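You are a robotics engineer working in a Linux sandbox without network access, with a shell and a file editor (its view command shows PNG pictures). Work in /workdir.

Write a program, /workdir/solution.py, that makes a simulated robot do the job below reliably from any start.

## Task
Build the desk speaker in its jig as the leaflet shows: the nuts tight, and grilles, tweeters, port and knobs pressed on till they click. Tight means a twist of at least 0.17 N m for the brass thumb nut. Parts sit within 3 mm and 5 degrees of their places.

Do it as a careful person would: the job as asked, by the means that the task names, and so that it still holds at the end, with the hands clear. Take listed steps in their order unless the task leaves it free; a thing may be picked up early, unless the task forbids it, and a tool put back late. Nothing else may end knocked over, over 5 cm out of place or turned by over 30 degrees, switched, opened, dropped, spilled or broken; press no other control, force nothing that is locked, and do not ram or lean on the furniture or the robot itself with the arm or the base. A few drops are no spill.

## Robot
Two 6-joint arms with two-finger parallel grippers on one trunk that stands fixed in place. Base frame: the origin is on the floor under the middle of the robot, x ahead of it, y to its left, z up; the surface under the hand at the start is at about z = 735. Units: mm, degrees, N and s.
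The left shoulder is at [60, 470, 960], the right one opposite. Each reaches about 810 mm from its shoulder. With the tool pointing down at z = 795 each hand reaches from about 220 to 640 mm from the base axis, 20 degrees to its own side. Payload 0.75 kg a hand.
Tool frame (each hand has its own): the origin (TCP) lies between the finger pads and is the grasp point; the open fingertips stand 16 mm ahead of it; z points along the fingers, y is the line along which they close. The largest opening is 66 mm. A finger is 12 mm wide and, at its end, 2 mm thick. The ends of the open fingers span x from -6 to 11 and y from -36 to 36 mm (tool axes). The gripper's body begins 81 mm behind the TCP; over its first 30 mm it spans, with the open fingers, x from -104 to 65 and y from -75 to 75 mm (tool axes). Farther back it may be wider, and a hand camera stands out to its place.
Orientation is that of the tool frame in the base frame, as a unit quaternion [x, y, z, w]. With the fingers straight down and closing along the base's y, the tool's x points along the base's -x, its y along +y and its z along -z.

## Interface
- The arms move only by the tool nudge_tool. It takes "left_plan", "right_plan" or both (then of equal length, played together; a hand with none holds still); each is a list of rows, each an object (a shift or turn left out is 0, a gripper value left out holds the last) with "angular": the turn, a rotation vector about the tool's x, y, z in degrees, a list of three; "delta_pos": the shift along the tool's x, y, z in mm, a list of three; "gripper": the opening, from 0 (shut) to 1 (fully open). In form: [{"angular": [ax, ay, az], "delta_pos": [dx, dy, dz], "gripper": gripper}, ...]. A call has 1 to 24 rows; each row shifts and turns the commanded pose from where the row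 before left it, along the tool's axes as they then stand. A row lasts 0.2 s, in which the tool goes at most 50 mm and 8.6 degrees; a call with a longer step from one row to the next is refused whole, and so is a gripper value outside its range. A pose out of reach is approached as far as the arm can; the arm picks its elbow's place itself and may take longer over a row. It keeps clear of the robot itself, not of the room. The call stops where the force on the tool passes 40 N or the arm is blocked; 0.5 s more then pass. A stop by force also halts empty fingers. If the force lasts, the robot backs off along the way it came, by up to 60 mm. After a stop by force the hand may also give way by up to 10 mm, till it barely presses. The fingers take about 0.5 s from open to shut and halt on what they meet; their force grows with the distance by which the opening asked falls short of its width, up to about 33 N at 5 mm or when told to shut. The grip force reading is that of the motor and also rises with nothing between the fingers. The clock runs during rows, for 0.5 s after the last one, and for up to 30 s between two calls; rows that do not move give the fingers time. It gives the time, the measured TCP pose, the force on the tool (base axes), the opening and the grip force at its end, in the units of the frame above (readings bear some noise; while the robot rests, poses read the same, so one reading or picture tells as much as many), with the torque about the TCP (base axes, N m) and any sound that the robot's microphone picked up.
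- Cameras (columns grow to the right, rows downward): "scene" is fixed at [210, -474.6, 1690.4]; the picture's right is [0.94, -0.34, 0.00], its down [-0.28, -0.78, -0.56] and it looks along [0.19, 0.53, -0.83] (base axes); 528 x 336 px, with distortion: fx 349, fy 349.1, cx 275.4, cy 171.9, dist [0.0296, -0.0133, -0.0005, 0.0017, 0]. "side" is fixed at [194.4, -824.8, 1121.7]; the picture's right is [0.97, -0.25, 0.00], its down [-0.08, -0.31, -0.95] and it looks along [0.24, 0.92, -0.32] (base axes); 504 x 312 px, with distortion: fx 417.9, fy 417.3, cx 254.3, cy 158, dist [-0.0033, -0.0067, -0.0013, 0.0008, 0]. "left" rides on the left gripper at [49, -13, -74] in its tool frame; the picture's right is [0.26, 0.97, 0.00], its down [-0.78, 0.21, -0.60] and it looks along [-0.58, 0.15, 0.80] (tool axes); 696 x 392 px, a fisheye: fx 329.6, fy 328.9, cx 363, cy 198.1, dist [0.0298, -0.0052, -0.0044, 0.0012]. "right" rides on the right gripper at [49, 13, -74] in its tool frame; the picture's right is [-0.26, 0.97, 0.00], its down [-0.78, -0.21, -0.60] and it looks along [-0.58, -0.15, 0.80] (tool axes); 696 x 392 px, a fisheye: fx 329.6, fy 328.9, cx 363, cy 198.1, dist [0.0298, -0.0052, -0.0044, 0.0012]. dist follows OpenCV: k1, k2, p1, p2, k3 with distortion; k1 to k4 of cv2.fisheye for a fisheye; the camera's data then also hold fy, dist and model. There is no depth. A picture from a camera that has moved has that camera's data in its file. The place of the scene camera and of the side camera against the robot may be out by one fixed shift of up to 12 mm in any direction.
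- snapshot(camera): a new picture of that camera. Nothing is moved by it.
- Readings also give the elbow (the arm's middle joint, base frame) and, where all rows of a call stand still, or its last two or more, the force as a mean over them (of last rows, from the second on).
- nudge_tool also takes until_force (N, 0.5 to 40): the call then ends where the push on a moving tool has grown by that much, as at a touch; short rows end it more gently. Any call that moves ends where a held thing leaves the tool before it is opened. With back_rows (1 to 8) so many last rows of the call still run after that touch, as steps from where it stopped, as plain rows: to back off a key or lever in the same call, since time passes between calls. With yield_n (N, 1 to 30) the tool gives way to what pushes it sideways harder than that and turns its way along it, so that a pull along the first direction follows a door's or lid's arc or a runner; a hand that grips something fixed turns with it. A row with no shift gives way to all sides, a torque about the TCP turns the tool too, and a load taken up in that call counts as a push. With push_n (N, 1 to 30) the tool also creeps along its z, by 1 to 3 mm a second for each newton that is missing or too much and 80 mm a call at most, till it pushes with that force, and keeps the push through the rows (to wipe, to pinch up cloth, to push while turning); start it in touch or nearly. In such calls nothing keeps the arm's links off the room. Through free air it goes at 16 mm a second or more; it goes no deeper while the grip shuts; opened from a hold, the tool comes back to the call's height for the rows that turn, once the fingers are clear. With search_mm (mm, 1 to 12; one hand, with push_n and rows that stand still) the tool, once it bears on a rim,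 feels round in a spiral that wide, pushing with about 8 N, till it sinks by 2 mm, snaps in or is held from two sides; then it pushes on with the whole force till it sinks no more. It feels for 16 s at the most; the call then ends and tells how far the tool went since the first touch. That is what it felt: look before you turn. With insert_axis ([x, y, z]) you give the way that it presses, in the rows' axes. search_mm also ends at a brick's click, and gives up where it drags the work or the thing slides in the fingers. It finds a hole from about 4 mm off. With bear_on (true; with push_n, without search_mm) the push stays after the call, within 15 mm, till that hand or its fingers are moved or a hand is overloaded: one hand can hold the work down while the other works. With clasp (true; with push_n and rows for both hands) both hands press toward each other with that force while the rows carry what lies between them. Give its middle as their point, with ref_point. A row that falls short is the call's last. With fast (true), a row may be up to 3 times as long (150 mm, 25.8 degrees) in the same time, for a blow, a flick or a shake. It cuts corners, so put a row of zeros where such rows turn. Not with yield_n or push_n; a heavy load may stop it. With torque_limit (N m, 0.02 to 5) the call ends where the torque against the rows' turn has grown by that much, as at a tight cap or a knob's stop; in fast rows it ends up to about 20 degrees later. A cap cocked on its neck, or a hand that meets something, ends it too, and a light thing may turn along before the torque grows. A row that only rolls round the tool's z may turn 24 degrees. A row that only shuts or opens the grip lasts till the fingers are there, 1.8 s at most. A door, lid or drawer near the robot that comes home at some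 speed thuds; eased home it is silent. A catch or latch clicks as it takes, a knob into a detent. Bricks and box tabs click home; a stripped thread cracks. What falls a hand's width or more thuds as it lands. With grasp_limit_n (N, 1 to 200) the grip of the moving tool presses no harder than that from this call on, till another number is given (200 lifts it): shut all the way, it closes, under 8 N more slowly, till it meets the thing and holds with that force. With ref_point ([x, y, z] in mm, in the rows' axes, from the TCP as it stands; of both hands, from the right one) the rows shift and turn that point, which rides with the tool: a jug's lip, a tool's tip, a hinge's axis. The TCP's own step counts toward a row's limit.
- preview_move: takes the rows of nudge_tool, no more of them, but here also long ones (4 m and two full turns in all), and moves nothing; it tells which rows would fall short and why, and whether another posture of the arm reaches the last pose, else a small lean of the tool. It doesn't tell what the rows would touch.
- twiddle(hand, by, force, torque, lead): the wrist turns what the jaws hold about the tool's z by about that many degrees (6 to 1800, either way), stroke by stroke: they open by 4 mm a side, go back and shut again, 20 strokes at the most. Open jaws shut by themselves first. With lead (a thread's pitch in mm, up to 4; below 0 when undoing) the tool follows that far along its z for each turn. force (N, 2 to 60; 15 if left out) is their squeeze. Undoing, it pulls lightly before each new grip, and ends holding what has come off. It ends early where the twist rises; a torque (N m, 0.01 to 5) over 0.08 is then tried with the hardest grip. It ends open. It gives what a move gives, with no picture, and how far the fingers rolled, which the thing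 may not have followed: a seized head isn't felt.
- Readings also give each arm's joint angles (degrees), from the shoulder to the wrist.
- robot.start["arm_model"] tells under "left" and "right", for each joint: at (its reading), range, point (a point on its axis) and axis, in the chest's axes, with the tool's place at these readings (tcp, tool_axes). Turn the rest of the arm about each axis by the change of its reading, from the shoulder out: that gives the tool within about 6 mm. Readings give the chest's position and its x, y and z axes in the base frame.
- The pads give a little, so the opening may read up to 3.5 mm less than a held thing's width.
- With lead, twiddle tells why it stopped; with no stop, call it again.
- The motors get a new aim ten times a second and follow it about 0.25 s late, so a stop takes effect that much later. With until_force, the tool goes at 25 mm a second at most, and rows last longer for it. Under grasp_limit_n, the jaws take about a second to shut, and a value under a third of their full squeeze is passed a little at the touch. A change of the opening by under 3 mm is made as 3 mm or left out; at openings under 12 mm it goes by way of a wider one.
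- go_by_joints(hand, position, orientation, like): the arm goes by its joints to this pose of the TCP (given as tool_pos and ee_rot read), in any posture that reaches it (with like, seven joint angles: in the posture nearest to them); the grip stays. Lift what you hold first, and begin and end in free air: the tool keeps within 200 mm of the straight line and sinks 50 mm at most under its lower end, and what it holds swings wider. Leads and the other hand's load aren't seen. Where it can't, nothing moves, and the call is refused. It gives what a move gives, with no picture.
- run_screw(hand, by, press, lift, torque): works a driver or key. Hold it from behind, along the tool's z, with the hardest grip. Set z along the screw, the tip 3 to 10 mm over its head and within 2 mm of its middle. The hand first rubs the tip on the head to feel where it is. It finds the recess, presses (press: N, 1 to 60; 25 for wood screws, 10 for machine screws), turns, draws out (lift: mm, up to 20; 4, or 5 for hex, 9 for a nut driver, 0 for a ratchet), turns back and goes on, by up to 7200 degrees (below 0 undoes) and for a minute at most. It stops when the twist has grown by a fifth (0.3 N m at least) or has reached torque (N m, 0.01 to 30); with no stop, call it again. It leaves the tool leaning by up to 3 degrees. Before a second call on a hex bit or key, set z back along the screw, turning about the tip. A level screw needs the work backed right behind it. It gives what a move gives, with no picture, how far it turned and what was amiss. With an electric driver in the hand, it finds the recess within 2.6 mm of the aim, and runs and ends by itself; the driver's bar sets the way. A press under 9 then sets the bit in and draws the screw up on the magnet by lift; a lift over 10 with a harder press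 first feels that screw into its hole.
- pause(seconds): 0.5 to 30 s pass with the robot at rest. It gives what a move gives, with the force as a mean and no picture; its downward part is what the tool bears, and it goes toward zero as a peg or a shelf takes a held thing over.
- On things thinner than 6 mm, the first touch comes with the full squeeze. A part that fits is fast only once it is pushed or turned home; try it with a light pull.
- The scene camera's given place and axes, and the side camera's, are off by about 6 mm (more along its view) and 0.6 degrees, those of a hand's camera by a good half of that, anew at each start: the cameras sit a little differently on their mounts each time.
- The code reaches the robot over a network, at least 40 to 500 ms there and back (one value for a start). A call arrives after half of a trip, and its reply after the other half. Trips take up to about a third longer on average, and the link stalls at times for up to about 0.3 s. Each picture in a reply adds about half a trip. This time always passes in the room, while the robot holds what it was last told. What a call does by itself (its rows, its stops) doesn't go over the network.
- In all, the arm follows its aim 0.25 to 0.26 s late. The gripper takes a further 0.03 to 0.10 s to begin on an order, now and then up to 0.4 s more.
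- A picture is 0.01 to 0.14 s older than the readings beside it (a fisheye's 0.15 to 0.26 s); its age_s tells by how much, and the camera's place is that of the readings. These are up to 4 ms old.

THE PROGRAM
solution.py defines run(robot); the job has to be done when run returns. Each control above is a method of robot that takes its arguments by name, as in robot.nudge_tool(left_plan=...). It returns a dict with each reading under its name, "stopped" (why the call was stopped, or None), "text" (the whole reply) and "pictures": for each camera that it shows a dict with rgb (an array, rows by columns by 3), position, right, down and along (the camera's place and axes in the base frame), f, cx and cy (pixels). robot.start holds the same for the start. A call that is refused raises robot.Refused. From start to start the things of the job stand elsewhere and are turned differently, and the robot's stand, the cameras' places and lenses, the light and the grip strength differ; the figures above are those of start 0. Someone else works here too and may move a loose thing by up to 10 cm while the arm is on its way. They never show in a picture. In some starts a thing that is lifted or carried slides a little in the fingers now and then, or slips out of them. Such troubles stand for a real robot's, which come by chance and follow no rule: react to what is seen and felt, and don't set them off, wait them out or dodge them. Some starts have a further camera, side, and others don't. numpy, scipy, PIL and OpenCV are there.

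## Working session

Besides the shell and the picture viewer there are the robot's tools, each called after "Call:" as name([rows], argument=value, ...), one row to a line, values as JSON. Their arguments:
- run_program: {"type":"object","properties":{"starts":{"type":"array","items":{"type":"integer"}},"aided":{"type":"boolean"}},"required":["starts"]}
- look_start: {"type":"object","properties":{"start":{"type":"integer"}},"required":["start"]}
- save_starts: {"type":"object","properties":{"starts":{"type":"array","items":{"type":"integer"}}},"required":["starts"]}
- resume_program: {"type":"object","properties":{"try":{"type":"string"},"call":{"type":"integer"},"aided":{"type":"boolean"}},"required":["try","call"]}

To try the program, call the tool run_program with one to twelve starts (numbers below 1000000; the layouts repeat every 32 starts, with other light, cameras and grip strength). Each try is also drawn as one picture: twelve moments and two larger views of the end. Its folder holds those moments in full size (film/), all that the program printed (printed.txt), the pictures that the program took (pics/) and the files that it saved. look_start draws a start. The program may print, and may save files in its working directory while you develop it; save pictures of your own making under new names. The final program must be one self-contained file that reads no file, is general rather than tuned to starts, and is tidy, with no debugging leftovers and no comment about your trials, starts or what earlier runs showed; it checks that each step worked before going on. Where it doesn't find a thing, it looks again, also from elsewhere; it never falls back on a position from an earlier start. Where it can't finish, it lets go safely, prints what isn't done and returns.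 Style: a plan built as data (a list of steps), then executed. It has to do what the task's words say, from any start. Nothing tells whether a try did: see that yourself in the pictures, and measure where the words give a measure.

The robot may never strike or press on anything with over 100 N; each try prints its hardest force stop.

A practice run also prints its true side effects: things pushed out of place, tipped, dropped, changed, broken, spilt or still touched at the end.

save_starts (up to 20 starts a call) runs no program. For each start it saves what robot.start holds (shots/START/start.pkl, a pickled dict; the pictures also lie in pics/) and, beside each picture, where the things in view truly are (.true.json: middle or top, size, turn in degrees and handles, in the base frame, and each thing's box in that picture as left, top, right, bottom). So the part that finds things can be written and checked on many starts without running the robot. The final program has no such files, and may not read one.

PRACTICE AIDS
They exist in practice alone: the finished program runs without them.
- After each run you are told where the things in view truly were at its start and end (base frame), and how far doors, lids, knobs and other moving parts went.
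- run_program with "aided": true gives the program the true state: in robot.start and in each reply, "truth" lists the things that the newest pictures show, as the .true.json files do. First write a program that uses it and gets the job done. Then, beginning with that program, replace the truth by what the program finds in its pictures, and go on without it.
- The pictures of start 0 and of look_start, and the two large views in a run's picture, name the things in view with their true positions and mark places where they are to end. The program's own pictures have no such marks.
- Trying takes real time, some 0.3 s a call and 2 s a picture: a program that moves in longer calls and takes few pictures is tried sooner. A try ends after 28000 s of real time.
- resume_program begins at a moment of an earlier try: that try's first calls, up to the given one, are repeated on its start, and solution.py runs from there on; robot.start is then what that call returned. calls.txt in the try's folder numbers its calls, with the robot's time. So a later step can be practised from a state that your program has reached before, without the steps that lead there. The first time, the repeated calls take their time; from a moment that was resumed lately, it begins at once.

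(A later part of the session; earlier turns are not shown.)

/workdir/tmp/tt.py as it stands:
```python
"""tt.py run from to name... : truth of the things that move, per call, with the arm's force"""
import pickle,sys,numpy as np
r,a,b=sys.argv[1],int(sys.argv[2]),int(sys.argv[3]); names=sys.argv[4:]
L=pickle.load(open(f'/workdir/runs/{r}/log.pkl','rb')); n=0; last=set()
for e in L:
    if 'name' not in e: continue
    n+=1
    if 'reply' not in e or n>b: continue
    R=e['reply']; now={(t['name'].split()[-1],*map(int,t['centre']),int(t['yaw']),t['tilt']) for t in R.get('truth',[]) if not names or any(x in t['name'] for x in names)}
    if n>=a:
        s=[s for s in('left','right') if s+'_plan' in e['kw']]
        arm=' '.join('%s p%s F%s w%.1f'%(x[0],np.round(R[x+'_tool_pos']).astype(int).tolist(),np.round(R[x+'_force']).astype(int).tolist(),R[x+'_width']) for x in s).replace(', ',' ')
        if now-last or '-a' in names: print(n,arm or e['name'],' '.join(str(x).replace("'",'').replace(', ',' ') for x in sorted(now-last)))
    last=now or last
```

```bash
cd /workdir/tmp; for s in 75 85 88 74 70 66; do echo == $s; grep -E "^[0-9]+ [0-9]+s (LOST|TROUBLE|FAILED|SWEEP|LEG nut)" ../runs/020_start$s/trace.txt | cut -c1-150 | head -40; done; cat t70.py; cat ct.py
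```

```text
== 75
18 30s SWEEP 1 0.00 [115.1 -110.7] 234.00 [('tweeter', [591.0, 252.0])]
50 120s TROUBLE amplifier it does not get down behind the cabinet
354 658s LEG nut 4.40 screw_on left 8 225 [359.8 -43.9 735.0] -15.00 [426.6 202.9 813.0] 75.49
408 794s LEG nut 8.27 set_down right 0 0 [390.7 -115.5 735.0] 45.00 [312.6 20.0 735.0] 60.00
426 825s LEG nut 3.27 screw_on left 0 240 [312.8 20.3 735.0] -60.00 [526.6 203.8 813.0] 90.49
488 968s LEG nut 3.48 screw_on right 0 225 [464.3 -305.6 735.0] 15.00 [428.7 -37.1 813.0] 165.49
547 1105s LEG nut 10.27 screw_on right 28 90 [352.5 -280.7 735.0] -60.00 [528.6 -36.2 813.0] 90.49
572 1155s LOST nut it has fallen off its stud
584 1184s FAILED nut the nut is out of reach
== 85
18 32s SWEEP -1 0.00 [121.3 63.3] 216.00 [('nut', [602.0, -266.0]), ('nut', [601.0, -290.0])]
291 592s LOST pad the fingers did not get hold of it
355 700s LEG nut 3.38 screw_on left 0 240 [575.3 275.8 735.0] -45.00 [432.1 48.5 813.0] 74.67
360 709s LOST nut it is not where it was
403 826s LEG nut 8.98 set_down right 0 0 [603.2 -264.0 736.3] 90.00 [316.4 -20.0 735.0] 60.00
419 858s LEG nut 3.33 screw_on left 0 240 [316.0 -19.2 735.0] -60.00 [432.1 48.5 813.0] 74.67
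482 1013s LEG nut 8.86 screw_on left 24 90 [308.8 -141.0 735.0] -90.00 [532.1 47.9 813.0] -0.33
581 1240s LEG nut 3.87 screw_on right 0 225 [370.6 -124.6 735.0] -0.00 [430.8 -191.5 813.0] 149.67
637 1388s LEG nut 4.48 screw_on right 0 240 [603.4 -287.4 735.0] 90.00 [530.8 -192.1 813.0] 149.67
649 1409s LOST nut it slipped out of the fingers
656 1423s LEG nut 3.65 screw_on right 0 240 [543.2 -265.2 735.5] 90.00 [530.8 -192.1 813.0] 149.67
938 1921s TROUBLE nut it does not get tight
938 1921s LEG nut 3.28 screw_on right 0 240 [530.6 -194.7 814.3] 29.31 [530.8 -192.1 813.0] 149.67
1206 2398s TROUBLE nut it does not get tight
1206 2398s LEG nut 3.28 screw_on right 0 240 [532.4 -191.3 813.8] 29.42 [530.8 -192.1 813.0] 149.67
== 88
18 33s SWEEP 1 180.00 [117.6 -106.8] 243.00 [('nut', [651.0, 300.0])]
66 168s LOST battery it is not where it was
272 564s LEG nut 4.45 screw_on left 0 240 [352.5 294.9 735.0] -30.00 [482.4 245.5 813.0] 89.23
336 733s LEG nut 6.45 screw_on left 16 165 [649.0 298.1 735.0] -75.00 [582.4 244.2 813.0] 59.23
419 937s LEG nut 9.45 screw_on right 28 90 [478.1 -58.2 735.0] 105.00 [479.2 5.57 813.0] 89.23
463 1024s TROUBLE nut it has tipped between the fingers
463 1024s LEG nut 11.73 screw_on right 20 75 [480.5 -59.4 735.4] 90.01 [479.2 5.57 813.0] 74.23
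1112 2121s TROUBLE nut it does not get tight
1112 2121s LEG nut 8.33 screw_on left 24 90 [480.5 -12.3 811.0] -71.27 [479.2 5.57 813.0] -0.77
1117 2132s LOST nut it is not where it was
1125 2158s LEG nut 10.27 screw_on left 20 105 [479.0 6.55 814.8] -30.00 [479.2 5.57 813.0] -0.77
1140 2187s LEG nut 16.03 screw_on right 40 60 [364.2 -143.9 735.0] 120.00 [579.2 4.22 813.0] 74.23
1178 2265s LOST nut it has fallen off its stud
1195 2318s LEG nut 26.74 set_down right 16 0 [557.0 -82.2 735.6] 75.00 [415.8 -60.0 735.0] 105.00
1198 2326s LOST nut it is not where it was
1210 2355s LEG nut 30.26 set_down right 16 0 [556.4 -81.5 736.1] 75.00 [415.8 -60.0 735.0] 105.00
1213 2364s LOST nut it is not where it was
1225 2395s LEG nut 34.85 set_down right 16 0 [556.4 -80.4 735.1] 75.00 [415.8 -60.0 735.0] 105.00
1228 2404s LOST nut it is not where it was
1240 2436s LEG nut 36.67 set_down right 16 0 [556.5 -80.3 735.2] 75.00 [415.8 -60.0 735.0] 105.00
1243 2445s LOST nut it is not where it was
1341 2721s FAILED nut the nut is out of reach
== 74
18 30s SWEEP 1 180.00 [131.8 -54.4] 210.00 [('knob', [611.0, 273.0])]
23 72s LOST amplifier it is not where it was
38 110s LOST amplifier it slipped out of the fingers
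94 226s TROUBLE amplifier it does not get down behind the cabinet
375 735s LEG nut 4.21 screw_on left 8 225 [287.4 -85.0 735.0] -75.00 [429.4 198.4 813.0] 75.16
432 877s LEG nut 7.69 screw_on left 28 180 [317.9 -154.3 735.0] -60.00 [529.4 198.7 813.0] 60.16
441 894s LOST nut it slipped out of the fingers
450 914s LEG nut 6.92 screw_on left 24 210 [316.2 -150.4 738.5] -75.00 [529.4 198.7 813.0] 75.16
460 938s LOST nut the fingers did not get hold of it
468 958s LEG nut 7.76 screw_on left 28 180 [318.4 -151.3 738.5] -45.00 [529.4 198.7 813.0] 60.16
507 1040s LOST nut it has fallen off its stud
514 1056s LEG nut 3.27 screw_on left 0 240 [494.1 202.9 814.4] -30.00 [529.4 198.7 813.0] 90.16
577 1200s LEG nut 3.91 screw_on right 0 225 [389.0 -248.5 735.0] 30.00 [430.1 -41.6 813.0] 165.16
656 1363s LEG nut 10.80 screw_on right 28 90 [278.9 -371.3 735.0] -90.00 [530.1 -41.3 813.0] 90.16
684 1416s LOST nut it has fallen off its stud
690 1428s LEG nut 9.21 screw_on right 28 90 [524.1 -23.8 816.0] 75.00 [530.1 -41.3 813.0] 90.16
== 70
18 35s SWEEP -1 180.00 [114.2 -40.3] 108.00 [('tweeter', [636.0, -160.0])]
326 695s LOST baffle it slipped out of the fingers
453 972s FAILED baffle no baffle is to be seen
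453 972s LEG nut 3.40 screw_on left 0 225 [383.9 173.3 735.0] -45.00 [470.4 151.4 813.0] 75.36
513 1134s LEG nut 11.61 set_down right 0 0 [579.5 -218.0 735.0] 30.00 [381.1 0.00 735.0] 45.00
530 1171s LEG nut 6.60 screw_on left 16 120 [381.2 1.79 735.0] -15.00 [570.4 152.0 813.0] 30.36
614 1387s LEG nut 3.88 screw_on right 0 240 [393.6 -251.2 735.0] 30.00 [471.9 -88.6 813.0] 165.36
669 1525s LOST nut it has fallen off its stud
675 1540s FAILED nut the nut is out of reach
675 1540s LEG nut 10.54 screw_on right 32 105 [347.0 -287.7 735.0] 120.00 [571.9 -88.0 813.0] 90.36
1055 2175s LOST nut it has fallen off its stud
1061 2188s FAILED nut the nut is out of reach
1072 2216s LOST driver it slipped out of the fingers
1102 2287s TROUBLE driver it sits askew
1111 2304s LOST driver the fingers did not get hold of it
== 66
18 34s SWEEP 1 180.00 [116.6 -51.0] 186.00 [('nut', [644.0, 257.0])]
218 501s TROUBLE pad it sits askew
218 501s FAILED pad the pad is out of reach
284 631s LEG nut 3.65 screw_on left 0 240 [415.6 158.4 735.0] -0.00 [477.1 201.5 813.0] 90.06
346 791s LEG nut 6.05 screw_on left 16 150 [647.6 259.4 735.0] -60.00 [577.1 201.6 813.0] 45.06
386 882s TROUBLE nut it has tipped between the fingers
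386 882s LEG nut 6.94 screw_on left 16 120 [646.2 259.1 734.4] -60.00 [577.1 201.6 813.0] 15.06
482 1102s LEG nut 6.74 screw_on right 16 120 [466.2 -172.5 735.0] -30.00 [477.4 -38.5 813.0] 105.06
559 1311s LEG nut 13.73 screw_on right 32 75 [394.1 -262.6 735.0] 120.00 [577.4 -38.4 813.0] 75.06
562 1316s LOST nut it is not where it was
568 1329s LEG nut 14.05 screw_on right 32 75 [338.8 -276.5 737.4] -75.00 [577.4 -38.4 813.0] 75.06
574 1344s LOST nut it is not where it was
581 1362s LEG nut 14.28 screw_on right 32 75 [338.8 -276.7 737.2] 150.00 [577.4 -38.4 813.0] 75.06
"""t70.py run_start...: nuts, compact"""
import sys,re
def nums(s): return [float(x) for x in re.findall(r'-?\d+\.?\d*',s)]
for r in sys.argv[1:]:
    cur='';on=False;t0=0
    for l in open(f'/workdir/runs/{r}/trace.txt'):
        m=re.match(r'(\d+) (\d+)s (\S+)(.*)',l)
        if not m: continue
        c,t,w,s=m.groups(); n=nums(s)
        if w=='LEG':
            if on: print(cur+(' T%d(%s)'%(tl[-1][0],' '.join('%.0f'%(100*x[1]) for x in tl if x[1]>.05)) if tl else ''),'[%ds]'%(int(t)-t0))
            on='screw_on' in s; t0=int(t); x=s.split(); cur='%s %s %s p%s s%s:'%(r[4:].replace('start',''),c,x[3][0],x[4],x[5]); k=0; tl=[]; ns=0
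        if not on: continue
        if w!='tighten' and tl: cur+=' T%d(%s)'%(tl[-1][0],' '.join('%.0f'%(100*x[1]) for x in tl if x[1]>.05)); tl=[]
        if w=='stroke': ns+=1; cur+='.' if n[1]<.13 else '(%.2f)'%n[1]
        elif w=='tighten': tl.append(n)
        elif w=='dropped': cur+=' d%.1f'%n[2]
        elif w=='scrub': cur+='s'
        elif w=='seated': cur+=' <%.1f>'%n[5]
        elif w in('LOST','TROUBLE','FAILED'): cur+=' '+w+s
        elif w=='SAID': cur+=' |%s|'%s.replace('nudge_tool','').replace('None','')[1:40].strip()
    if on: print(cur+(' T%d(%s)'%(tl[-1][0],' '.join('%.0f'%(100*x[1]) for x in tl if x[1]>.05)) if tl else ''))
"""ct.py run_start [from [to]] : compact trace"""
import sys,re
r=sys.argv[1]; a=int(sys.argv[2]) if len(sys.argv)>2 else 0; b=int(sys.argv[3]) if len(sys.argv)>3 else 10**9
out=[];cur=''
def nums(s): return [float(x) for x in re.findall(r'-?\d+\.?\d*',s)]
def f(v): return ' '.join(('%.1f'%x).replace('-0.0','0').replace('0.0','0') if abs(x)<.05 else ('%.1f'%x if abs(x)<100 else '%.0f'%x) for x in v)
for l in open(f'/workdir/runs/{r}/trace.txt'):
    m=re.match(r'(\d+) (\d+)s (.*)',l)
    if not m: continue
    c,t,s=int(m[1]),m[2],m[3]
    if not a<=c<=b: continue
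    w=s.split()[0]; n=nums(s)
    if w in('places','kind','calibrate','calibration','mount','cabinet','host','down','lean') or 'go_by_j' in s and w=='SAID': continue
    if w=='feed': cur+=' f%.0f/%.0f'%(n[0],n[3]); continue
    if w=='scrub': cur+=' s%.0f'%n[3]; continue
    if w=='held':
        big=max(map(abs,n[2:8]))>2 or (n[8]>n[0]+.12)
        if big: cur+=' held(%.2f %s)'%((n[8],f(n[9:])) if n[8]>n[0]+.12 else (n[0],f(n[2:8])))
        continue
    if w=='line': cur+=' L'; continue
    if w=='shut': cur+=' shut%.1f'%n[0]; continue
    if w=='sight': cur+=' sight(q%.2f %s)'%(n[2],f(n[3:6]+n[8:])); continue
    if w=='dipped': cur+=' dip(%s)'%f(n[:3]); continue
    if w=='press': cur+=' p%.0f/%.1f'%(n[0],n[3]); continue
    if w=='stroke': cur+=' st(%.1f %.2f)'%(n[0],n[1]); continue
    if w=='tighten': cur+=' t%.0f/%.2f'%(n[0],n[1]); continue
    if w=='seated': cur+=' seat(q%.2f %s)'%(n[2],f(n[3:])); continue
    if w=='CHECK': continue
    s=re.sub(r'(-?\d+\.\d)\d',r'\1',s)
    if w=='LEG': out.append(cur); cur='%d %ss %s'%(c,t,s[4:150])
    else: cur+=' |%d %s|'%(c,s[:150])
out.append(cur); print('\n'.join(x for x in out if x))
```

```bash
cd /workdir/tmp; awk '$1>=547 && $1<=585' ../runs/020_start75/trace.txt | cut -c1-170 | grep -v "places\|CHECK"; python tt.py 020_start75 556 574 nut | cut -c1-220
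```

```text
547 1105s LEG nut 10.27 screw_on right 28 90 [352.5 -280.7 735.0] -60.00 [528.6 -36.2 813.0] 90.49
552 1116s sight nut 0.91 89 0.67 [-1.28 6.79 0.93 -0.33 -0.25 -0.00]
554 1119s sight nut 0.89 86 0.59 [-0.19 0.55 0.63 0.03 -0.07 -0.00]
555 1121s down [-0.35 0.43 -0.91]
556 1123s shut 22.90 5.20 [0.35 2.21 -1.08]
561 1134s held nut 0.93 55 [-2.26 0.06 1.51 -0.01 0.01 0.01] 0.95 [-2.45 0.04 1.89 -0.01 -0.00 0.01]
561 1134s host 0.76 212 [-0.73 -1.64 -0.92 -0.14 0.17 0.04]
561 1134s line up [-0.91 -4.79 -16.5 -0.13 0.13 0.09]
563 1136s held nut 1.00 59 [-0.12 -0.06 0.22 -0.01 -0.01 0.01] 1.00 [-0.16 -0.05 0.33 -0.01 -0.01 0.01]
563 1136s host 0.65 217 [-1.04 -1.81 -1.11 -0.16 0.18 0.09]
563 1136s line up [-0.54 -2.21 -2.80 -0.15 0.16 0.27]
564 1138s settle [-0.58 -0.02 -1.89 0.07 0.32 -0.04]
565 1140s feed 4.41 [0.32 0.65 7.37 0.19 -0.06 -0.13]
565 1140s dropped [0.32 0.65 7.37 0.19 -0.06 -0.13] 22.90
566 1141s lean [0.65 -0.70 6.54 -0.91 -0.81 0.58]
567 1143s scrub 0 -4.02 -0.56 5.14 [-1.03 -0.63 0.26]
568 1146s scrub 1.50 -1.00 -4.59 4.22 [-1.31 -0.36 0.49]
569 1149s stroke 3.11 0.01 [-4.75 -1.96 -6.97] 22.90
569 1149s centred [-3.31 -1.00]
571 1153s host 0.67 291 [-0.81 -1.40 -0.85 -0.16 0.19 0.18]
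571 1153s seated nut 0.33 32 0.27 [-6.53 -7.76 -2.30 1.32 5.89 -0.01]
572 1155s LOST nut it has fallen off its stud
575 1159s strays [(0.36, 0, [522.0, -46.0, 815.0]), (0.36, 0, [515.0, 0.0, 806.0]), (0.36, 0, [522.0, -46.0, 815.0]), (0.36, 0, [522.0, -46.0, 815.0])]
575 1159s look for nut [521.8 -44.0 735.0] 0.36 (0 [522.0 -46.0 815.2] 0.00)
578 1168s strays [(0.34, 0, [521.0, -46.0, 816.0]), (0.33, 0, [521.0, -46.0, 815.0]), (0.33, 0, [529.0, -65.0, 735.0]), (0.33, 0, [521.0, -46.0, 816.0])]
578 1168s look for nut [591.8 -44.0 735.0] 0.34 (0 [520.9 -46.4 815.6] -0.00)
581 1176s strays [(0.51, 0, [523.0, -46.0, 814.0]), (0.38, 90, [521.0, -46.0, 812.0]), (0.38, 90, [520.0, -46.0, 813.0]), (0.37, 90, [406.0, 52.0, 735.0])]
581 1176s look for nut [451.8 -44.0 735.0] 0.51 (0 [522.5 -45.6 813.8] 0.00)
584 1184s strays [(0.42, 0, [529.0, -62.0, 735.0]), (0.41, 0, [528.0, -62.0, 735.0]), (0.4, 0, [529.0, -62.0, 734.0]), (0.34, 0, [521.0, -45.0, 814.0])]
584 1184s look for nut [522.5 -45.6 813.8] 0.42 (0 [528.6 -61.6 735.1] 0.00)
584 1184s FAILED nut the nut is out of reach
584 1184s LEG driver 1.80 lay_in left 16 0 [313.6 -111.8 735.0] -60.00 [458.9 161.2 792.0] -74.51
556 r p[350 -278 758] F[-2 -2 1] w22.9 (nut 355 -280 742 -127 1)
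557 r p[350 -278 782] F[4 4 -6] w22.9 (nut 355 -280 766 -127 1)
558 r p[349 -278 862] F[1 0 -5] w22.9 (nut 355 -279 846 -126 1)
559 r p[443 -167 863] F[-5 -4 1] w22.9 (nut 448 -159 847 -51 1)
560 r p[534 -47 872] F[-12 -8 1] w22.9 (nut 532 -37 851 24 1)
562 r p[533 -49 858] F[13 8 -2] w22.9 (nut 532 -40 837 24 1)
564 r p[532 -52 850] F[0 0 4] w22.9 (nut 530 -42 829 24 1)
565 r p[533 -51 848] F[-3 -3 6] w22.9 (nut 531 -42 828 23 1)
566 r p[533 -52 847] F[9 6 3] w22.9 (nut 531 -43 828 24 3)
567 r p[535 -54 846] F[-10 -8 4] w22.9 (nut 533 -45 828 23 11)
568 r p[530 -55 845] F[11 7 -1] w22.9 (nut 528 -46 828 23 13)
569 r p[519 -55 831] F[-10 -11 5] w22.9 (nut 524 -50 823 -73 38)
```

```bash
cd /workdir/tmp; python t70.py $(ls -d ../runs/020_* | xargs -n1 basename) | cut -c1-260
```

```text
66 284 l p0 s240: d5.8ss. <1.5>. <1.1>. <-0.4>. <0.6>. <-0.2>. <0.2>. <-0.5>. <-0.4>. <0.1>. <0.7> T42(30 19 29 40) [160s]
66 346 l p16 s150: d5.0ssssssssss TROUBLE nut it has tipped between the fingers [91s]
66 386 l p16 s120: d5.9ss. <2.0>... <0.3>... <-0.5>... <0.7>... <-0.1>... <-0.6>. T50(). T50(). <-0.3> T80(16 24 19 13 30 39) [220s]
66 482 r p16 s120: d8.7ss. <2.3>... <0.8>... <0.3>... <-0.3>... <-0.3>... <0.4>... <0.3>.. T28(26 30 31) [209s]
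66 559 r p32 s75: LOST nut it is not where it was [18s]
66 568 r p32 s75: LOST nut it is not where it was [33s]
66 581 r p32 s75: |stopped in row 5 (right hand): the hel| d4.8 <1.1>...... <0.3>...... <0.1>...... <-0.0>...... <-0.1>..... T50(). <-0.1> T50(). T46(8 21 24 26 34 39) [288s]
70 453 l p0 s225: d6.7ss. <2.3>.. <0.7>.. <-0.1>.. <-0.2>.. <-0.1>.. <0.1> T54(21 27 23 19 20 11 42) [162s]
70 530 l p16 s120: d6.6ss. <3.0>... <0.4>. |stopped in row 11 (left hand): the hel|.. <0.0>... <-0.6>... <0.1>... <0.1>... <-0.1>. T54(13 27 21 22 13 12 41) [216s]
70 614 r p0 s240: d4.0ss. <0.2> |stopped in row 5 (right hand): the hel|. <-0.1>. <0.6>. <0.4>. <0.1>. <-0.4>. <-0.1>. <0.2> LOST nut it has fallen off its stud FAILED nut the nut is out of reach [153s]
70 675 r p32 s105: d5.4ss |stopped in row 4 (right hand): the hel|. <2.4> T10() <0.8> T10() <-0.4> |stopped in row 1 (right hand): the hel| <0.4> |stopped in row 1 (right hand): the hel| <0.2> T10() <0.0> |stopped in row 1 (right hand): the hel| <-0.6> T10() <
72 341 l p0 s225: d7.8ss. <2.3>.. <0.5>.. <0.1>.. <-0.5>.. <-0.3>. T36(23 27 30 32 30) [144s]
72 395 l p0 s225: d6.1ss. <2.2>.. <0.4>.. <-0.1>.. <0.2>.. <-0.2>. |stopped in row 9 (left hand): the held|. <0.5> T38(32 25 19) T78(6 26 30 29 16 25 21 16 25) [192s]
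72 475 r p0 s240: d6.0ssss. <1.3>. <0.4>. <0.3>. <-0.2>. <-0.3>. <0.0>. <0.2>. <-0.1>. <0.4>. <-0.7> T26(14 17 28 34 31) [152s]
72 536 r p16 s105: d2.2ss. <2.4>.... <0.4>.... <0.3>.... <-0.1>.... <-0.1>.... <-0.1>. T50(). T50()(0.17) T18(21 26 37) [235s]
74 375 l p8 s225: d6.0ss. <2.2>.. <0.7>.. <-0.5>.. <-0.3>.. <-0.4>. T50(23 28 19 10 17 28 31) [142s]
74 432 l p28 s180: |stopped in row 4 (left hand): the held| LOST nut it slipped out of the fingers [37s]
74 450 l p24 s210: LOST nut the fingers did not get hold of it [44s]
74 468 l p28 s180: d5.6sssssss. <0.2> |stopped in row 8 (left hand): the held|. <0.1> LOST nut it has fallen off its stud [98s]
74 514 l p0 s240: d4.9ss. <1.1>. <0.4>. <0.3>. <0.0>. <0.0>. <-0.4>. <-0.0>. <-0.1>. <0.3> T50(6). <0.8> T34(17 35) [144s]
74 577 r p0 s225: d5.1ss. <2.2>.. <0.1>.. <-3.0>.. <-1.1> T50(). T50(). <1.8> T50(). T42(6 30 31 26 29) [163s]
74 656 r p28 s90: d8.5 |stopped in row 3 (right hand): the hel| <-4.0> LOST nut it has fallen off its stud [65s]
74 690 r p28 s90: d8.3ss. <1.4>..... <0.6>..... <-0.3>..... <-0.0>..... <0.0>. T50(). T50(). T22(25 29 29 41) [234s]
75 354 l p8 s225: d4.9ss. <1.9>.. <0.2>.. <-0.3>.. <0.3>.. <-0.0>. T30(13 18 19 26 31 41) [136s]
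75 426 l p0 s240: d7.1ss. <1.7>. <0.7>. <0.2>. <0.0>. <-0.3>. <0.1>. <-0.2>. <0.4>. <0.2>. <-0.1> T36(20 20 28 29 31) [143s]
75 488 r p0 s225: d8.5ss. <1.3>.. <0.3>.. <0.1>.. <0.1>.. <-0.7> T50(). T34(30 33) [137s]
75 547 r p28 s90: d7.4ss. <-2.3> LOST nut it has fallen off its stud FAILED nut the nut is out of reach [79s]
76 354 l p0 s225: d4.9ss. <1.7>.. <0.5>.. <0.2>.. <0.0>.. <-0.1>. T26(18 27 28 31 44) [141s]
76 410 l p8 s165: d6.2ss. <2.5>.. <0.8>.. <-0.2>.. <0.6>.. <-0.4>.. <-0.2>.. <-2.6> T50()(0.18) T42(12 16 30 31) [163s]
76 485 r p0 s240: d4.7ss. <1.4>. <-0.1>. <-0.1>. <-0.0>. <-0.1>. <-0.0>. <0.3>. <0.1>. <-0.0> T50() |stopped in row 12 (right hand): the he|. <0.4> T38(25 24 14) <-0.0> T30(37) [294s]
76 629 r p16 s105: d7.5ss. <2.2>.... <0.5>.... <0.0>.... <-0.1>.... <0.1>.... <0.1>. T50(). T50(). T52(20 21 23 26 28 25 18 19) <0.2> T54(13 21 30 26 29 25 14) [250s]
78 363 l p0 s225: |stopped in row 6 (left hand): the held| LOST nut it slipped out of the fingers [30s]
78 379 l p0 s225: d6.5ss. <2.3>.. <-1.1>.. <-1.8>. T50(). <-0.2> T50(6). T50(8). <0.8> T50(8)(0.23) T38(15 12 9 42) [174s]
78 463 l p8 s240: d5.9ss. <2.0>. <0.2>. <0.4>. <-0.6>. <0.3>. <-0.4>. <0.2>. <-0.5>. <0.2> T50(). <0.2> T34(9 30 37) [161s]
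78 532 r p0 s225: d7.0ss. <0.7>.. <0.1>.. <-0.0>.. <-0.0>. T50(). <-0.2> T50()(0.25) T10(44) [150s]
78 597 r p24 s90: d3.5ss. <1.6>..... <0.4>..... <-0.1>..... <0.0>..... <-0.0>. T50(). T50(). T42(13 27 34 27) [247s]
79 284 l p0 s225: d6.1ss. <1.7>.. <0.0>.. <0.2>.. <-1.4>. T50(). <0.1> T50()(0.24) T38(23 32 41) [176s]
79 351 l p0 s240: d6.2ss. <0.9>. <1.1>. <0.5>. <0.1>. <-0.2>. <-0.3>. <0.1>. <-0.1>. <-0.2> T50(6) |stopped in row 12 (left hand): the hel|. <0.2> T46(30 33 23 14 9 7 30) [196s]
79 427 r p8 s195: d4.9ssssssssssssssssssss TROUBLE nut it has tipped between the fingers [134s]
79 481 r p0 s180: d3.1ssssssssss TROUBLE nut it has tipped between the fingers [98s]
79 524 r p0 s165: d9.1sss. <1.9>. |stopped in row 5 (right hand): the hel|. <1.6>.. <-0.3>.. <-0.3>.. <0.5>.. <-0.7>.. <0.8>. |stopped in row 11 (right hand): the he|. <-0.6> T36(7 23 22 31 30 42) [210s]
79 604 r p24 s90: d5.4ss. <1.9>..... <0.5>..... <-0.1>..... <-0.1>..... <-0.4>. T50(). T50(). T50(). T42(6 20 24 22 18) <0.0> T38(10 30 36) [299s]
81 320 l p0 s225: d9.5ss. <2.0>.. <0.4>.. <-0.1>.. <0.1>.. <-0.4>. T32(16 20 24 37) [135s]
81 393 l p20 s120: d9.0ss. <2.4>... <0.2>... <0.1>... <0.7>... <0.0>... <-0.7>... <-0.4> T48(8 18 21 10) T42(11 6 28 32 36) [202s]
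81 477 r p0 s240: d8.6sss. <1.4>. <0.5>. <0.1>. <0.1>. <-0.1>. <0.0>. <-0.1>. <0.2>. <0.1> |stopped in row 15 (right hand): the he|. <0.1> T10(35) [154s]
81 542 r p32 s105: d9.1ssssssssss TROUBLE nut it has tipped between the fingers [74s]
81 584 r p28 s90: d8.0 |stopped in row 8 (right hand): the hel| <1.5>..... <0.6>..... <-0.0>..... <-0.1>..... <-0.1>...(0.15). <-0.5> T62(18 23 28 27 14 13 13 30 31) [222s]
82 277 l p0 s240: d4.6ss. <-0.3>. <-0.4>. <0.0>. <0.9>. <0.1>. <-0.2>. <-0.2> T50(6 6). <0.8> T50(). <0.5> T50() |stopped in row 13 (left hand): the hel|. <1.0> T28(7 12 26 38) [178s]
82 379 l p20 s135: d3.1ss. <1.3>... <-0.7>... <-0.7>... <1.5>... <0.2>.. T50(). <-0.0> T24(9 29 36) [190s]
82 451 r p0 s225: d8.5ssss. <1.7>.. <0.5>.. <0.2>.. <0.3>.. <-0.6>. T14(30 39) [139s]
82 506 r p0 s210: d6.2ss. <-0.7>.. <1.0>.. <-0.1>.. <-0.8> T50(). T50(7). <0.8> T50(). T50(). <0.4> T18(28 31 34) [177s]
85 355 l p0 s240: LOST nut it is not where it was [126s]
85 419 l p0 s240: d5.1ss. <2.5>. <0.2>. <0.7>. <-0.5>. <-0.0>. <-0.4>. <0.5>. <0.2>. <-0.9> |stopped in row 16 (left hand): the hel|. <0.5> T14(32 32) [155s]
85 482 l p24 s90: d6.4ss. <2.2>..... <0.6>..... <-0.7>..... <0.1>..... <-0.4>. T50(). T50(). T32(14 20 23 35) [227s]
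85 581 r p0 s225: d8.9ss. <2.0>.. <0.5>.. <0.1>.. <-0.1>.. <-0.2> |stopped in row 15 (right hand): the he|. T10(36) [148s]
85 637 r p0 s240: |stopped in row 7 (right hand): the hel| LOST nut it slipped out of the fingers [35s]
85 656 r p0 s240: d1.3ss. <-6.6> |stopped in row 1 (right hand): the hel| <-2.2> T50(). <-1.7> T50(). <-1.6> T50(). <-1.5> T50(). <-1.7> T50(). <-1.7> T50(). <-1.7> T50(). <-1.5> T50(). <-1.8> T50(). <-1.7> T50(). <-1.4> T50(). <-1.6> T50(). <-1.7> T50(). <-1.
85 938 r p0 s240: <-0.6> <-1.7> T50(). <-1.9> T50(). <-2.0> T50(). <-1.9> T50(). <-1.9> T50(). <-1.9> T50(). <-1.8> T50(). <-1.9> T50(). <-1.8> T50(). <-2.0> T50(). <-1.9> T50(). <-1.8> T50(). <-2.1> T50(). <-1.9> T50(). <-1.9> T50(). <-2.0> T50(). <-2.0> T50(
85 1206 r p0 s240: <-0.7> <-2.0> T50(). <-1.9> T50(). <-1.9> T50(). <-1.8> T50(). <-1.9> T50(). <-1.9> T50(). <-2.1> T50(). <-2.0> T50(). <-1.9> T50(). <-2.0> T50(). <-2.2> T50(). <-1.9> T50(). <-1.9> T50(). <-1.7> T50(). <-1.9> T50(). <-2.0> T50(). <-1.9> T50
88 272 l p0 s240: d4.7ss. <1.8>. <0.7>. <-0.0>. <0.0>. <-0.1>. <0.2>. <0.0>. <-0.2>. <-0.3> |stopped in row 14 (left hand): the hel|. <0.3> T28(23 33 34) [169s]
88 336 l p16 s165: d4.6ss |stopped in row 6 (left hand): the held|. <2.8>.. <0.4>.. <-0.0>.. <-0.2>.. <0.2>.. <-0.6>.. <-0.2>. T98(6 19 17 16 9 10 25 32 24 30) [204s]
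88 419 r p28 s90: d9.8ssssssssss TROUBLE nut it has tipped between the fingers [87s]
88 463 r p20 s75: d8.6ss. <2.3>. |stopped in row 9 (right hand): the hel|. |stopped in row 9 (right hand): the hel|. |stopped in row 9 (right hand): the hel|. |stopped in row 8 (right hand): the hel|. |stopped in row 9 (right hand): the hel|. <0.6> |stopped in
88 1112 l p24 s90: LOST nut it is not where it was [37s]
88 1125 l p20 s105: <1.1> <0.1> T26(21 24 29 33 33) [29s]
88 1140 r p40 s60: d8.4 |stopped in row 8 (right hand): the hel| <1.3>... <13.0> LOST nut it has fallen off its stud [131s]
```

```bash
cd /workdir/tmp; cat ov.py; cat hdb.py; cat t82.py; python tt.py 020_start75 560 564 baffle nut | cut -c1-220
```

```text
import sys,cv2,numpy as np
# ov.py run cols name... (overlay jpgs; optional crop via env C=x0,y0,x1,y1 ; scale S)
import os
run=sys.argv[1]; cols=int(sys.argv[2]); ims=[]
S=float(os.environ.get('S',0.6)); C=os.environ.get('C')
import glob
for n in sys.argv[3:]:
    r=run
    if '/' in n: r,n=n.split('/'); r=run.split('_')[0]+'_start'+r
    num,_,tag=n.partition('_')
    f=sorted(glob.glob(f'/workdir/runs/{r}/o{int(num):04d}_{tag}*.jpg'))[-1]
    im=cv2.imread(f)
    if C: x0,y0,x1,y1=map(int,C.split(',')); im=im[y0:y1,x0:x1]
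    im=cv2.resize(im,None,fx=S,fy=S,interpolation=cv2.INTER_AREA)
    cv2.putText(im,r[-2:].strip('t')+' '+os.path.basename(f)[1:-4],(4,16),0,.5,(0,255,255),1,cv2.LINE_AA); ims.append(im)
while len(ims)%cols: ims.append(ims[0]*0)
cv2.imwrite('/workdir/tmp/a.png',np.vstack([np.hstack(ims[i:i+cols]) for i in range(0,len(ims),cols)]))
"""database of fits with prior and truth"""
from dev import *
import os,re
KINDS={k.name:k for k in (BATTERY,AMPLIFIER,DIVIDER,PAD,BAFFLE,NUT,DRIVER,GRILLE,TWEETER,PORT,KNOB)}
NAMES.update(port='port',knob='knob')
def nums(s): return np.array([float(x) for x in re.findall(r'-?\d+\.?\d*',s)])
def db(run):
    L=pickle.load(open(f'/workdir/runs/{run}/log.pkl','rb'))
    files=sorted((f for f in glob.glob(f'/workdir/runs/{run}/pics/*.png') if not os.path.basename(f).startswith('000')),key=lambda f:int(os.path.basename(f).split('_')[0]))
    tr={}; legs=[]
    for l in open(f'/workdir/runs/{run}/trace.txt'):
        w=l.split()
        if len(w)<3 or not w[0].isdigit(): continue
        if w[2] in('sight','held','seated') and w[3]!='toppled': tr[(int(w[0]),w[2])]=(w[3],nums(' '.join(w[4:])))
        if w[2]=='LEG': legs.append((int(w[0]),w[3],w[5],w[6],int(w[7])))
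    k=-1; out=[]; width={}; truth=[]; lastleg=None
    for l in L:
        if l.get('name')=='snapshot' and 'reply' in l: k+=1
        if 'reply' in l:
            width.update({h:l['reply'][h+'_width'] for h in SIDES if h+'_width' in l['reply']}); truth=l['reply'].get('truth',truth)
        if 'fit' in l:
            f=dict(l,run=run,file=files[k],width=width[l['side']],truth=truth)
            if (l['call'],l['fit']) in tr:
                f['name'],n=tr[(l['call'],l['fit'])]; f['n']=n; kind=KINDS[f['name']]; T=l['poses'][0]
                f['leg']=([(0,'','set_down','',0)]+[g for g in legs if g[0]<l['call']])[-1]
                c=apply(T,kind.middle); cands=[t for t in truth if NAMES[kind.name] in t['name'] and np.linalg.norm(np.array(t['centre'])-c)<40]
                f['true']=min(cands,key=lambda t:np.linalg.norm(np.array(t['centre'])-c)) if cands else None
                if l['fit']=='held':
                    f['slid']=n[8]>n[0]+.12; tw=np.kron(np.eye(2),l['tool'][:3,:3])@(n[9:15] if f['slid'] else n[2:8]); pads=apply(l['tool'],PINCH)
                    f['prior']=turned(shifted(T,-tw[:3]),rot(tw[3:]).T,pads); f['first']=f['leg']!=lastleg; lastleg=f['leg']
            out.append(f)
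    return out
def view_of(f):
    v=View(loadpic(f['file']),f['cam']); v.tool=f['tool']; v.side=f['side']; v.q=f['q']
    for c in finger_pieces(f['width']): v.hide(apply(f['tool'],c))
    v.gains=white_balance(v); return v
def crop(f,T,z,half,size=330,things=None,label=''):
    v=view_of(f); c=v.project(apply(T,(0,0,z))); r=max(12,half*329/np.linalg.norm(apply(T,(0,0,z))-v.eye)); s=size/2/r
    if things: im=overlay(v,things,s,(c[0]-r,c[1]-r,c[0]+r+1,c[1]+r+1))[:size,:size]
    else:
        im=(255*(loadpic(f['file'])['rgb']/255.)**.75).astype(np.uint8)[...,::-1]
        im=cv2.warpAffine(im,np.array([[s,0,-(c[0]-r)*s],[0,s,-(c[1]-r)*s]]),(size,size),flags=cv2.INTER_CUBIC)
    im=np.ascontiguousarray(im); cv2.putText(im,'%s %d %s %s'%(f['run'][4:].replace('start',''),f['call'],f['fit'],label),(3,12),0,.42,(0,255,255),1); return im
def runs(n): return sorted((os.path.basename(d) for d in glob.glob(f'/workdir/runs/{n}_start*') if os.path.isdir(d)),key=lambda r:int(r.split('start')[1]))
def alldb(n):
    p=f'/workdir/tmp/db{n}.pkl'
    if not os.path.exists(p): pickle.dump([f for r in runs(n) for f in db(r)],open(p,'wb'))
    return pickle.load(open(p,'rb'))
"""engagements: closing direction, believed and true offsets, pad jump over the whole placing"""
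import pickle,numpy as np,sys,re,glob,os
from scipy.spatial.transform import Rotation
np.set_printoptions(suppress=True,precision=1,linewidth=200)
LAY=pickle.load(open('lay.pkl','rb')); OUT=[]
def nums(s): return np.array([float(x) for x in re.findall(r'-?\d+\.?\d*',s)])
for r in sorted(os.path.basename(d) for n in sys.argv[1:] for d in glob.glob(f'/workdir/runs/{n}_start*') if os.path.isdir(d)):
    s=int(r.split('start')[1]); C=LAY[s%32][1][:2,3]
    L=[e for e in pickle.load(open(f'/workdir/runs/{r}/log.pkl','rb')) if 'name' in e]
    tr={}
    for l in open(f'/workdir/runs/{r}/trace.txt'):
        w=l.split()
        if w and w[0].isdigit(): tr.setdefault(int(w[0]),[]).append(w[2:])
    legs=[(n,t) for n in sorted(tr) for t in tr[n] if t[0]=='LEG']
    def get(n,name): return [np.array(t['centre']+[t['yaw']]) for t in L[n-1].get('reply',{}).get('truth',[]) if name in t['name']]
    for (n,t),(m,_) in zip(legs,legs[1:]+[(len(L),0)]):
        if t[1]!='nut' or t[3]!='screw_on': continue
        side=t[4]; seat=nums(' '.join(t[7:]))[4:6]; hist=[]
        for k in range(n+1,m):
            N=[p for p in get(k,'nut') if np.linalg.norm(p[:2]-seat)<12]; B=get(k,'baffle'); P=sorted(get(k,'pad'),key=lambda p:p[1])
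            if not N or not B or np.linalg.norm(B[0][:2]-C)>5 or L[k-1]['name']=='snapshot': continue
            R=Rotation.from_quat(L[k-1]['reply'][side+'_ee_rot']).as_matrix(); y=R[:2,1]/np.linalg.norm(R[:2,1]); x=np.array([-y[1],y[0]])
            bel=[nums(' '.join(q[1:])) for q in tr.get(k,[]) if q[0] in('settle','feed','lean')]; tag=','.join(q[0] for q in tr.get(k,[]))
            bel=bel[0][-6:-3] if bel else None
            hist.append(dict(k=k,off=N[0][:2]-B[0][:2]-np.sign(seat-C)*(50,120),h=N[0][2]-820,pads=np.array(P)[:,:2]-B[0][:2] if len(P)==2 else None,x=x,y=y,bel=bel,tag=tag,F=np.array(L[k-1]['reply'][side+'_force']),w=L[k-1]['reply'][side+'_width']))
            if 'stroke' in tag or 'centred' in tag: break
        if len(hist)>2 and hist[0]['h']>9: OUT.append(dict(run=r,side=side,pitch=int(t[5]),stroke=int(t[6]),stud=np.sign(seat-C),seat=seat,hist=hist))
pickle.dump(OUT,open('eng.pkl','wb'))
E=[]
for o in OUT:
    H=o['hist']; P=[h['pads'] for h in H if h['pads'] is not None]
    free=[h for h in H if h['h']>=9 and h['bel'] is not None]
    e=np.mean([[(h['off']-h['bel'][:2])@h['x'],(h['off']-h['bel'][:2])@h['y']] for h in free],0) if free else np.full(2,np.nan)
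    j=(P[-1]-P[0]) if P else np.full((2,2),np.nan); near=int(o['stud'][1]>0); ang=np.degrees(np.arctan2(H[0]['y'][1],H[0]['y'][0]))%180
    E.append([o['pitch'],*e,ang,*j[near],*j[1-near],sum('scrub' in h['tag'] for h in H)])
E=np.array(E); print(len(E))
for a,b in((0,1),(1,17),(17,50)):
    q=E[(E[:,0]>=a)&(E[:,0]<b)]; print('pitch',a,b,len(q),'vision err x,y mean',np.nanmean(q[:,1:3],0).round(2),'sd',np.nanstd(q[:,1:3],0).round(2))
for a,b in((0,25),(25,50),(50,70),(70,91)):
    d=np.minimum(E[:,3],180-E[:,3]); q=E[(d>=a)&(d<b)]; print('closing from x',a,b,len(q),'rms jump near x,y far x,y',np.sqrt(np.nanmean(q[:,4:8]**2,0)).round(2).tolist(), np.sort(np.abs(q[:,4]))[::-1][:8])
560 r p[534 -47 872] F[-12 -8 1] w22.9 (nut 532 -37 851 24 1)
562 r p[533 -49 858] F[13 8 -2] w22.9 (nut 532 -40 837 24 1)
564 r p[532 -52 850] F[0 0 4] w22.9 (nut 530 -42 829 24 1)
```

```bash
cd /workdir/tmp; ls ../runs/020_start75/o056[13]*; S=1 python ov.py 020_start75 2 561_host 563_host 563_held 571_seated; python - <<'E'
import cv2
print(cv2.imread('/workdir/tmp/a.png').shape)
E
```

```text
../runs/020_start75/o0561_held.jpg
../runs/020_start75/o0561_host.jpg
../runs/020_start75/o0563_held.jpg
../runs/020_start75/o0563_host.jpg
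(1568, 2784, 3)
```

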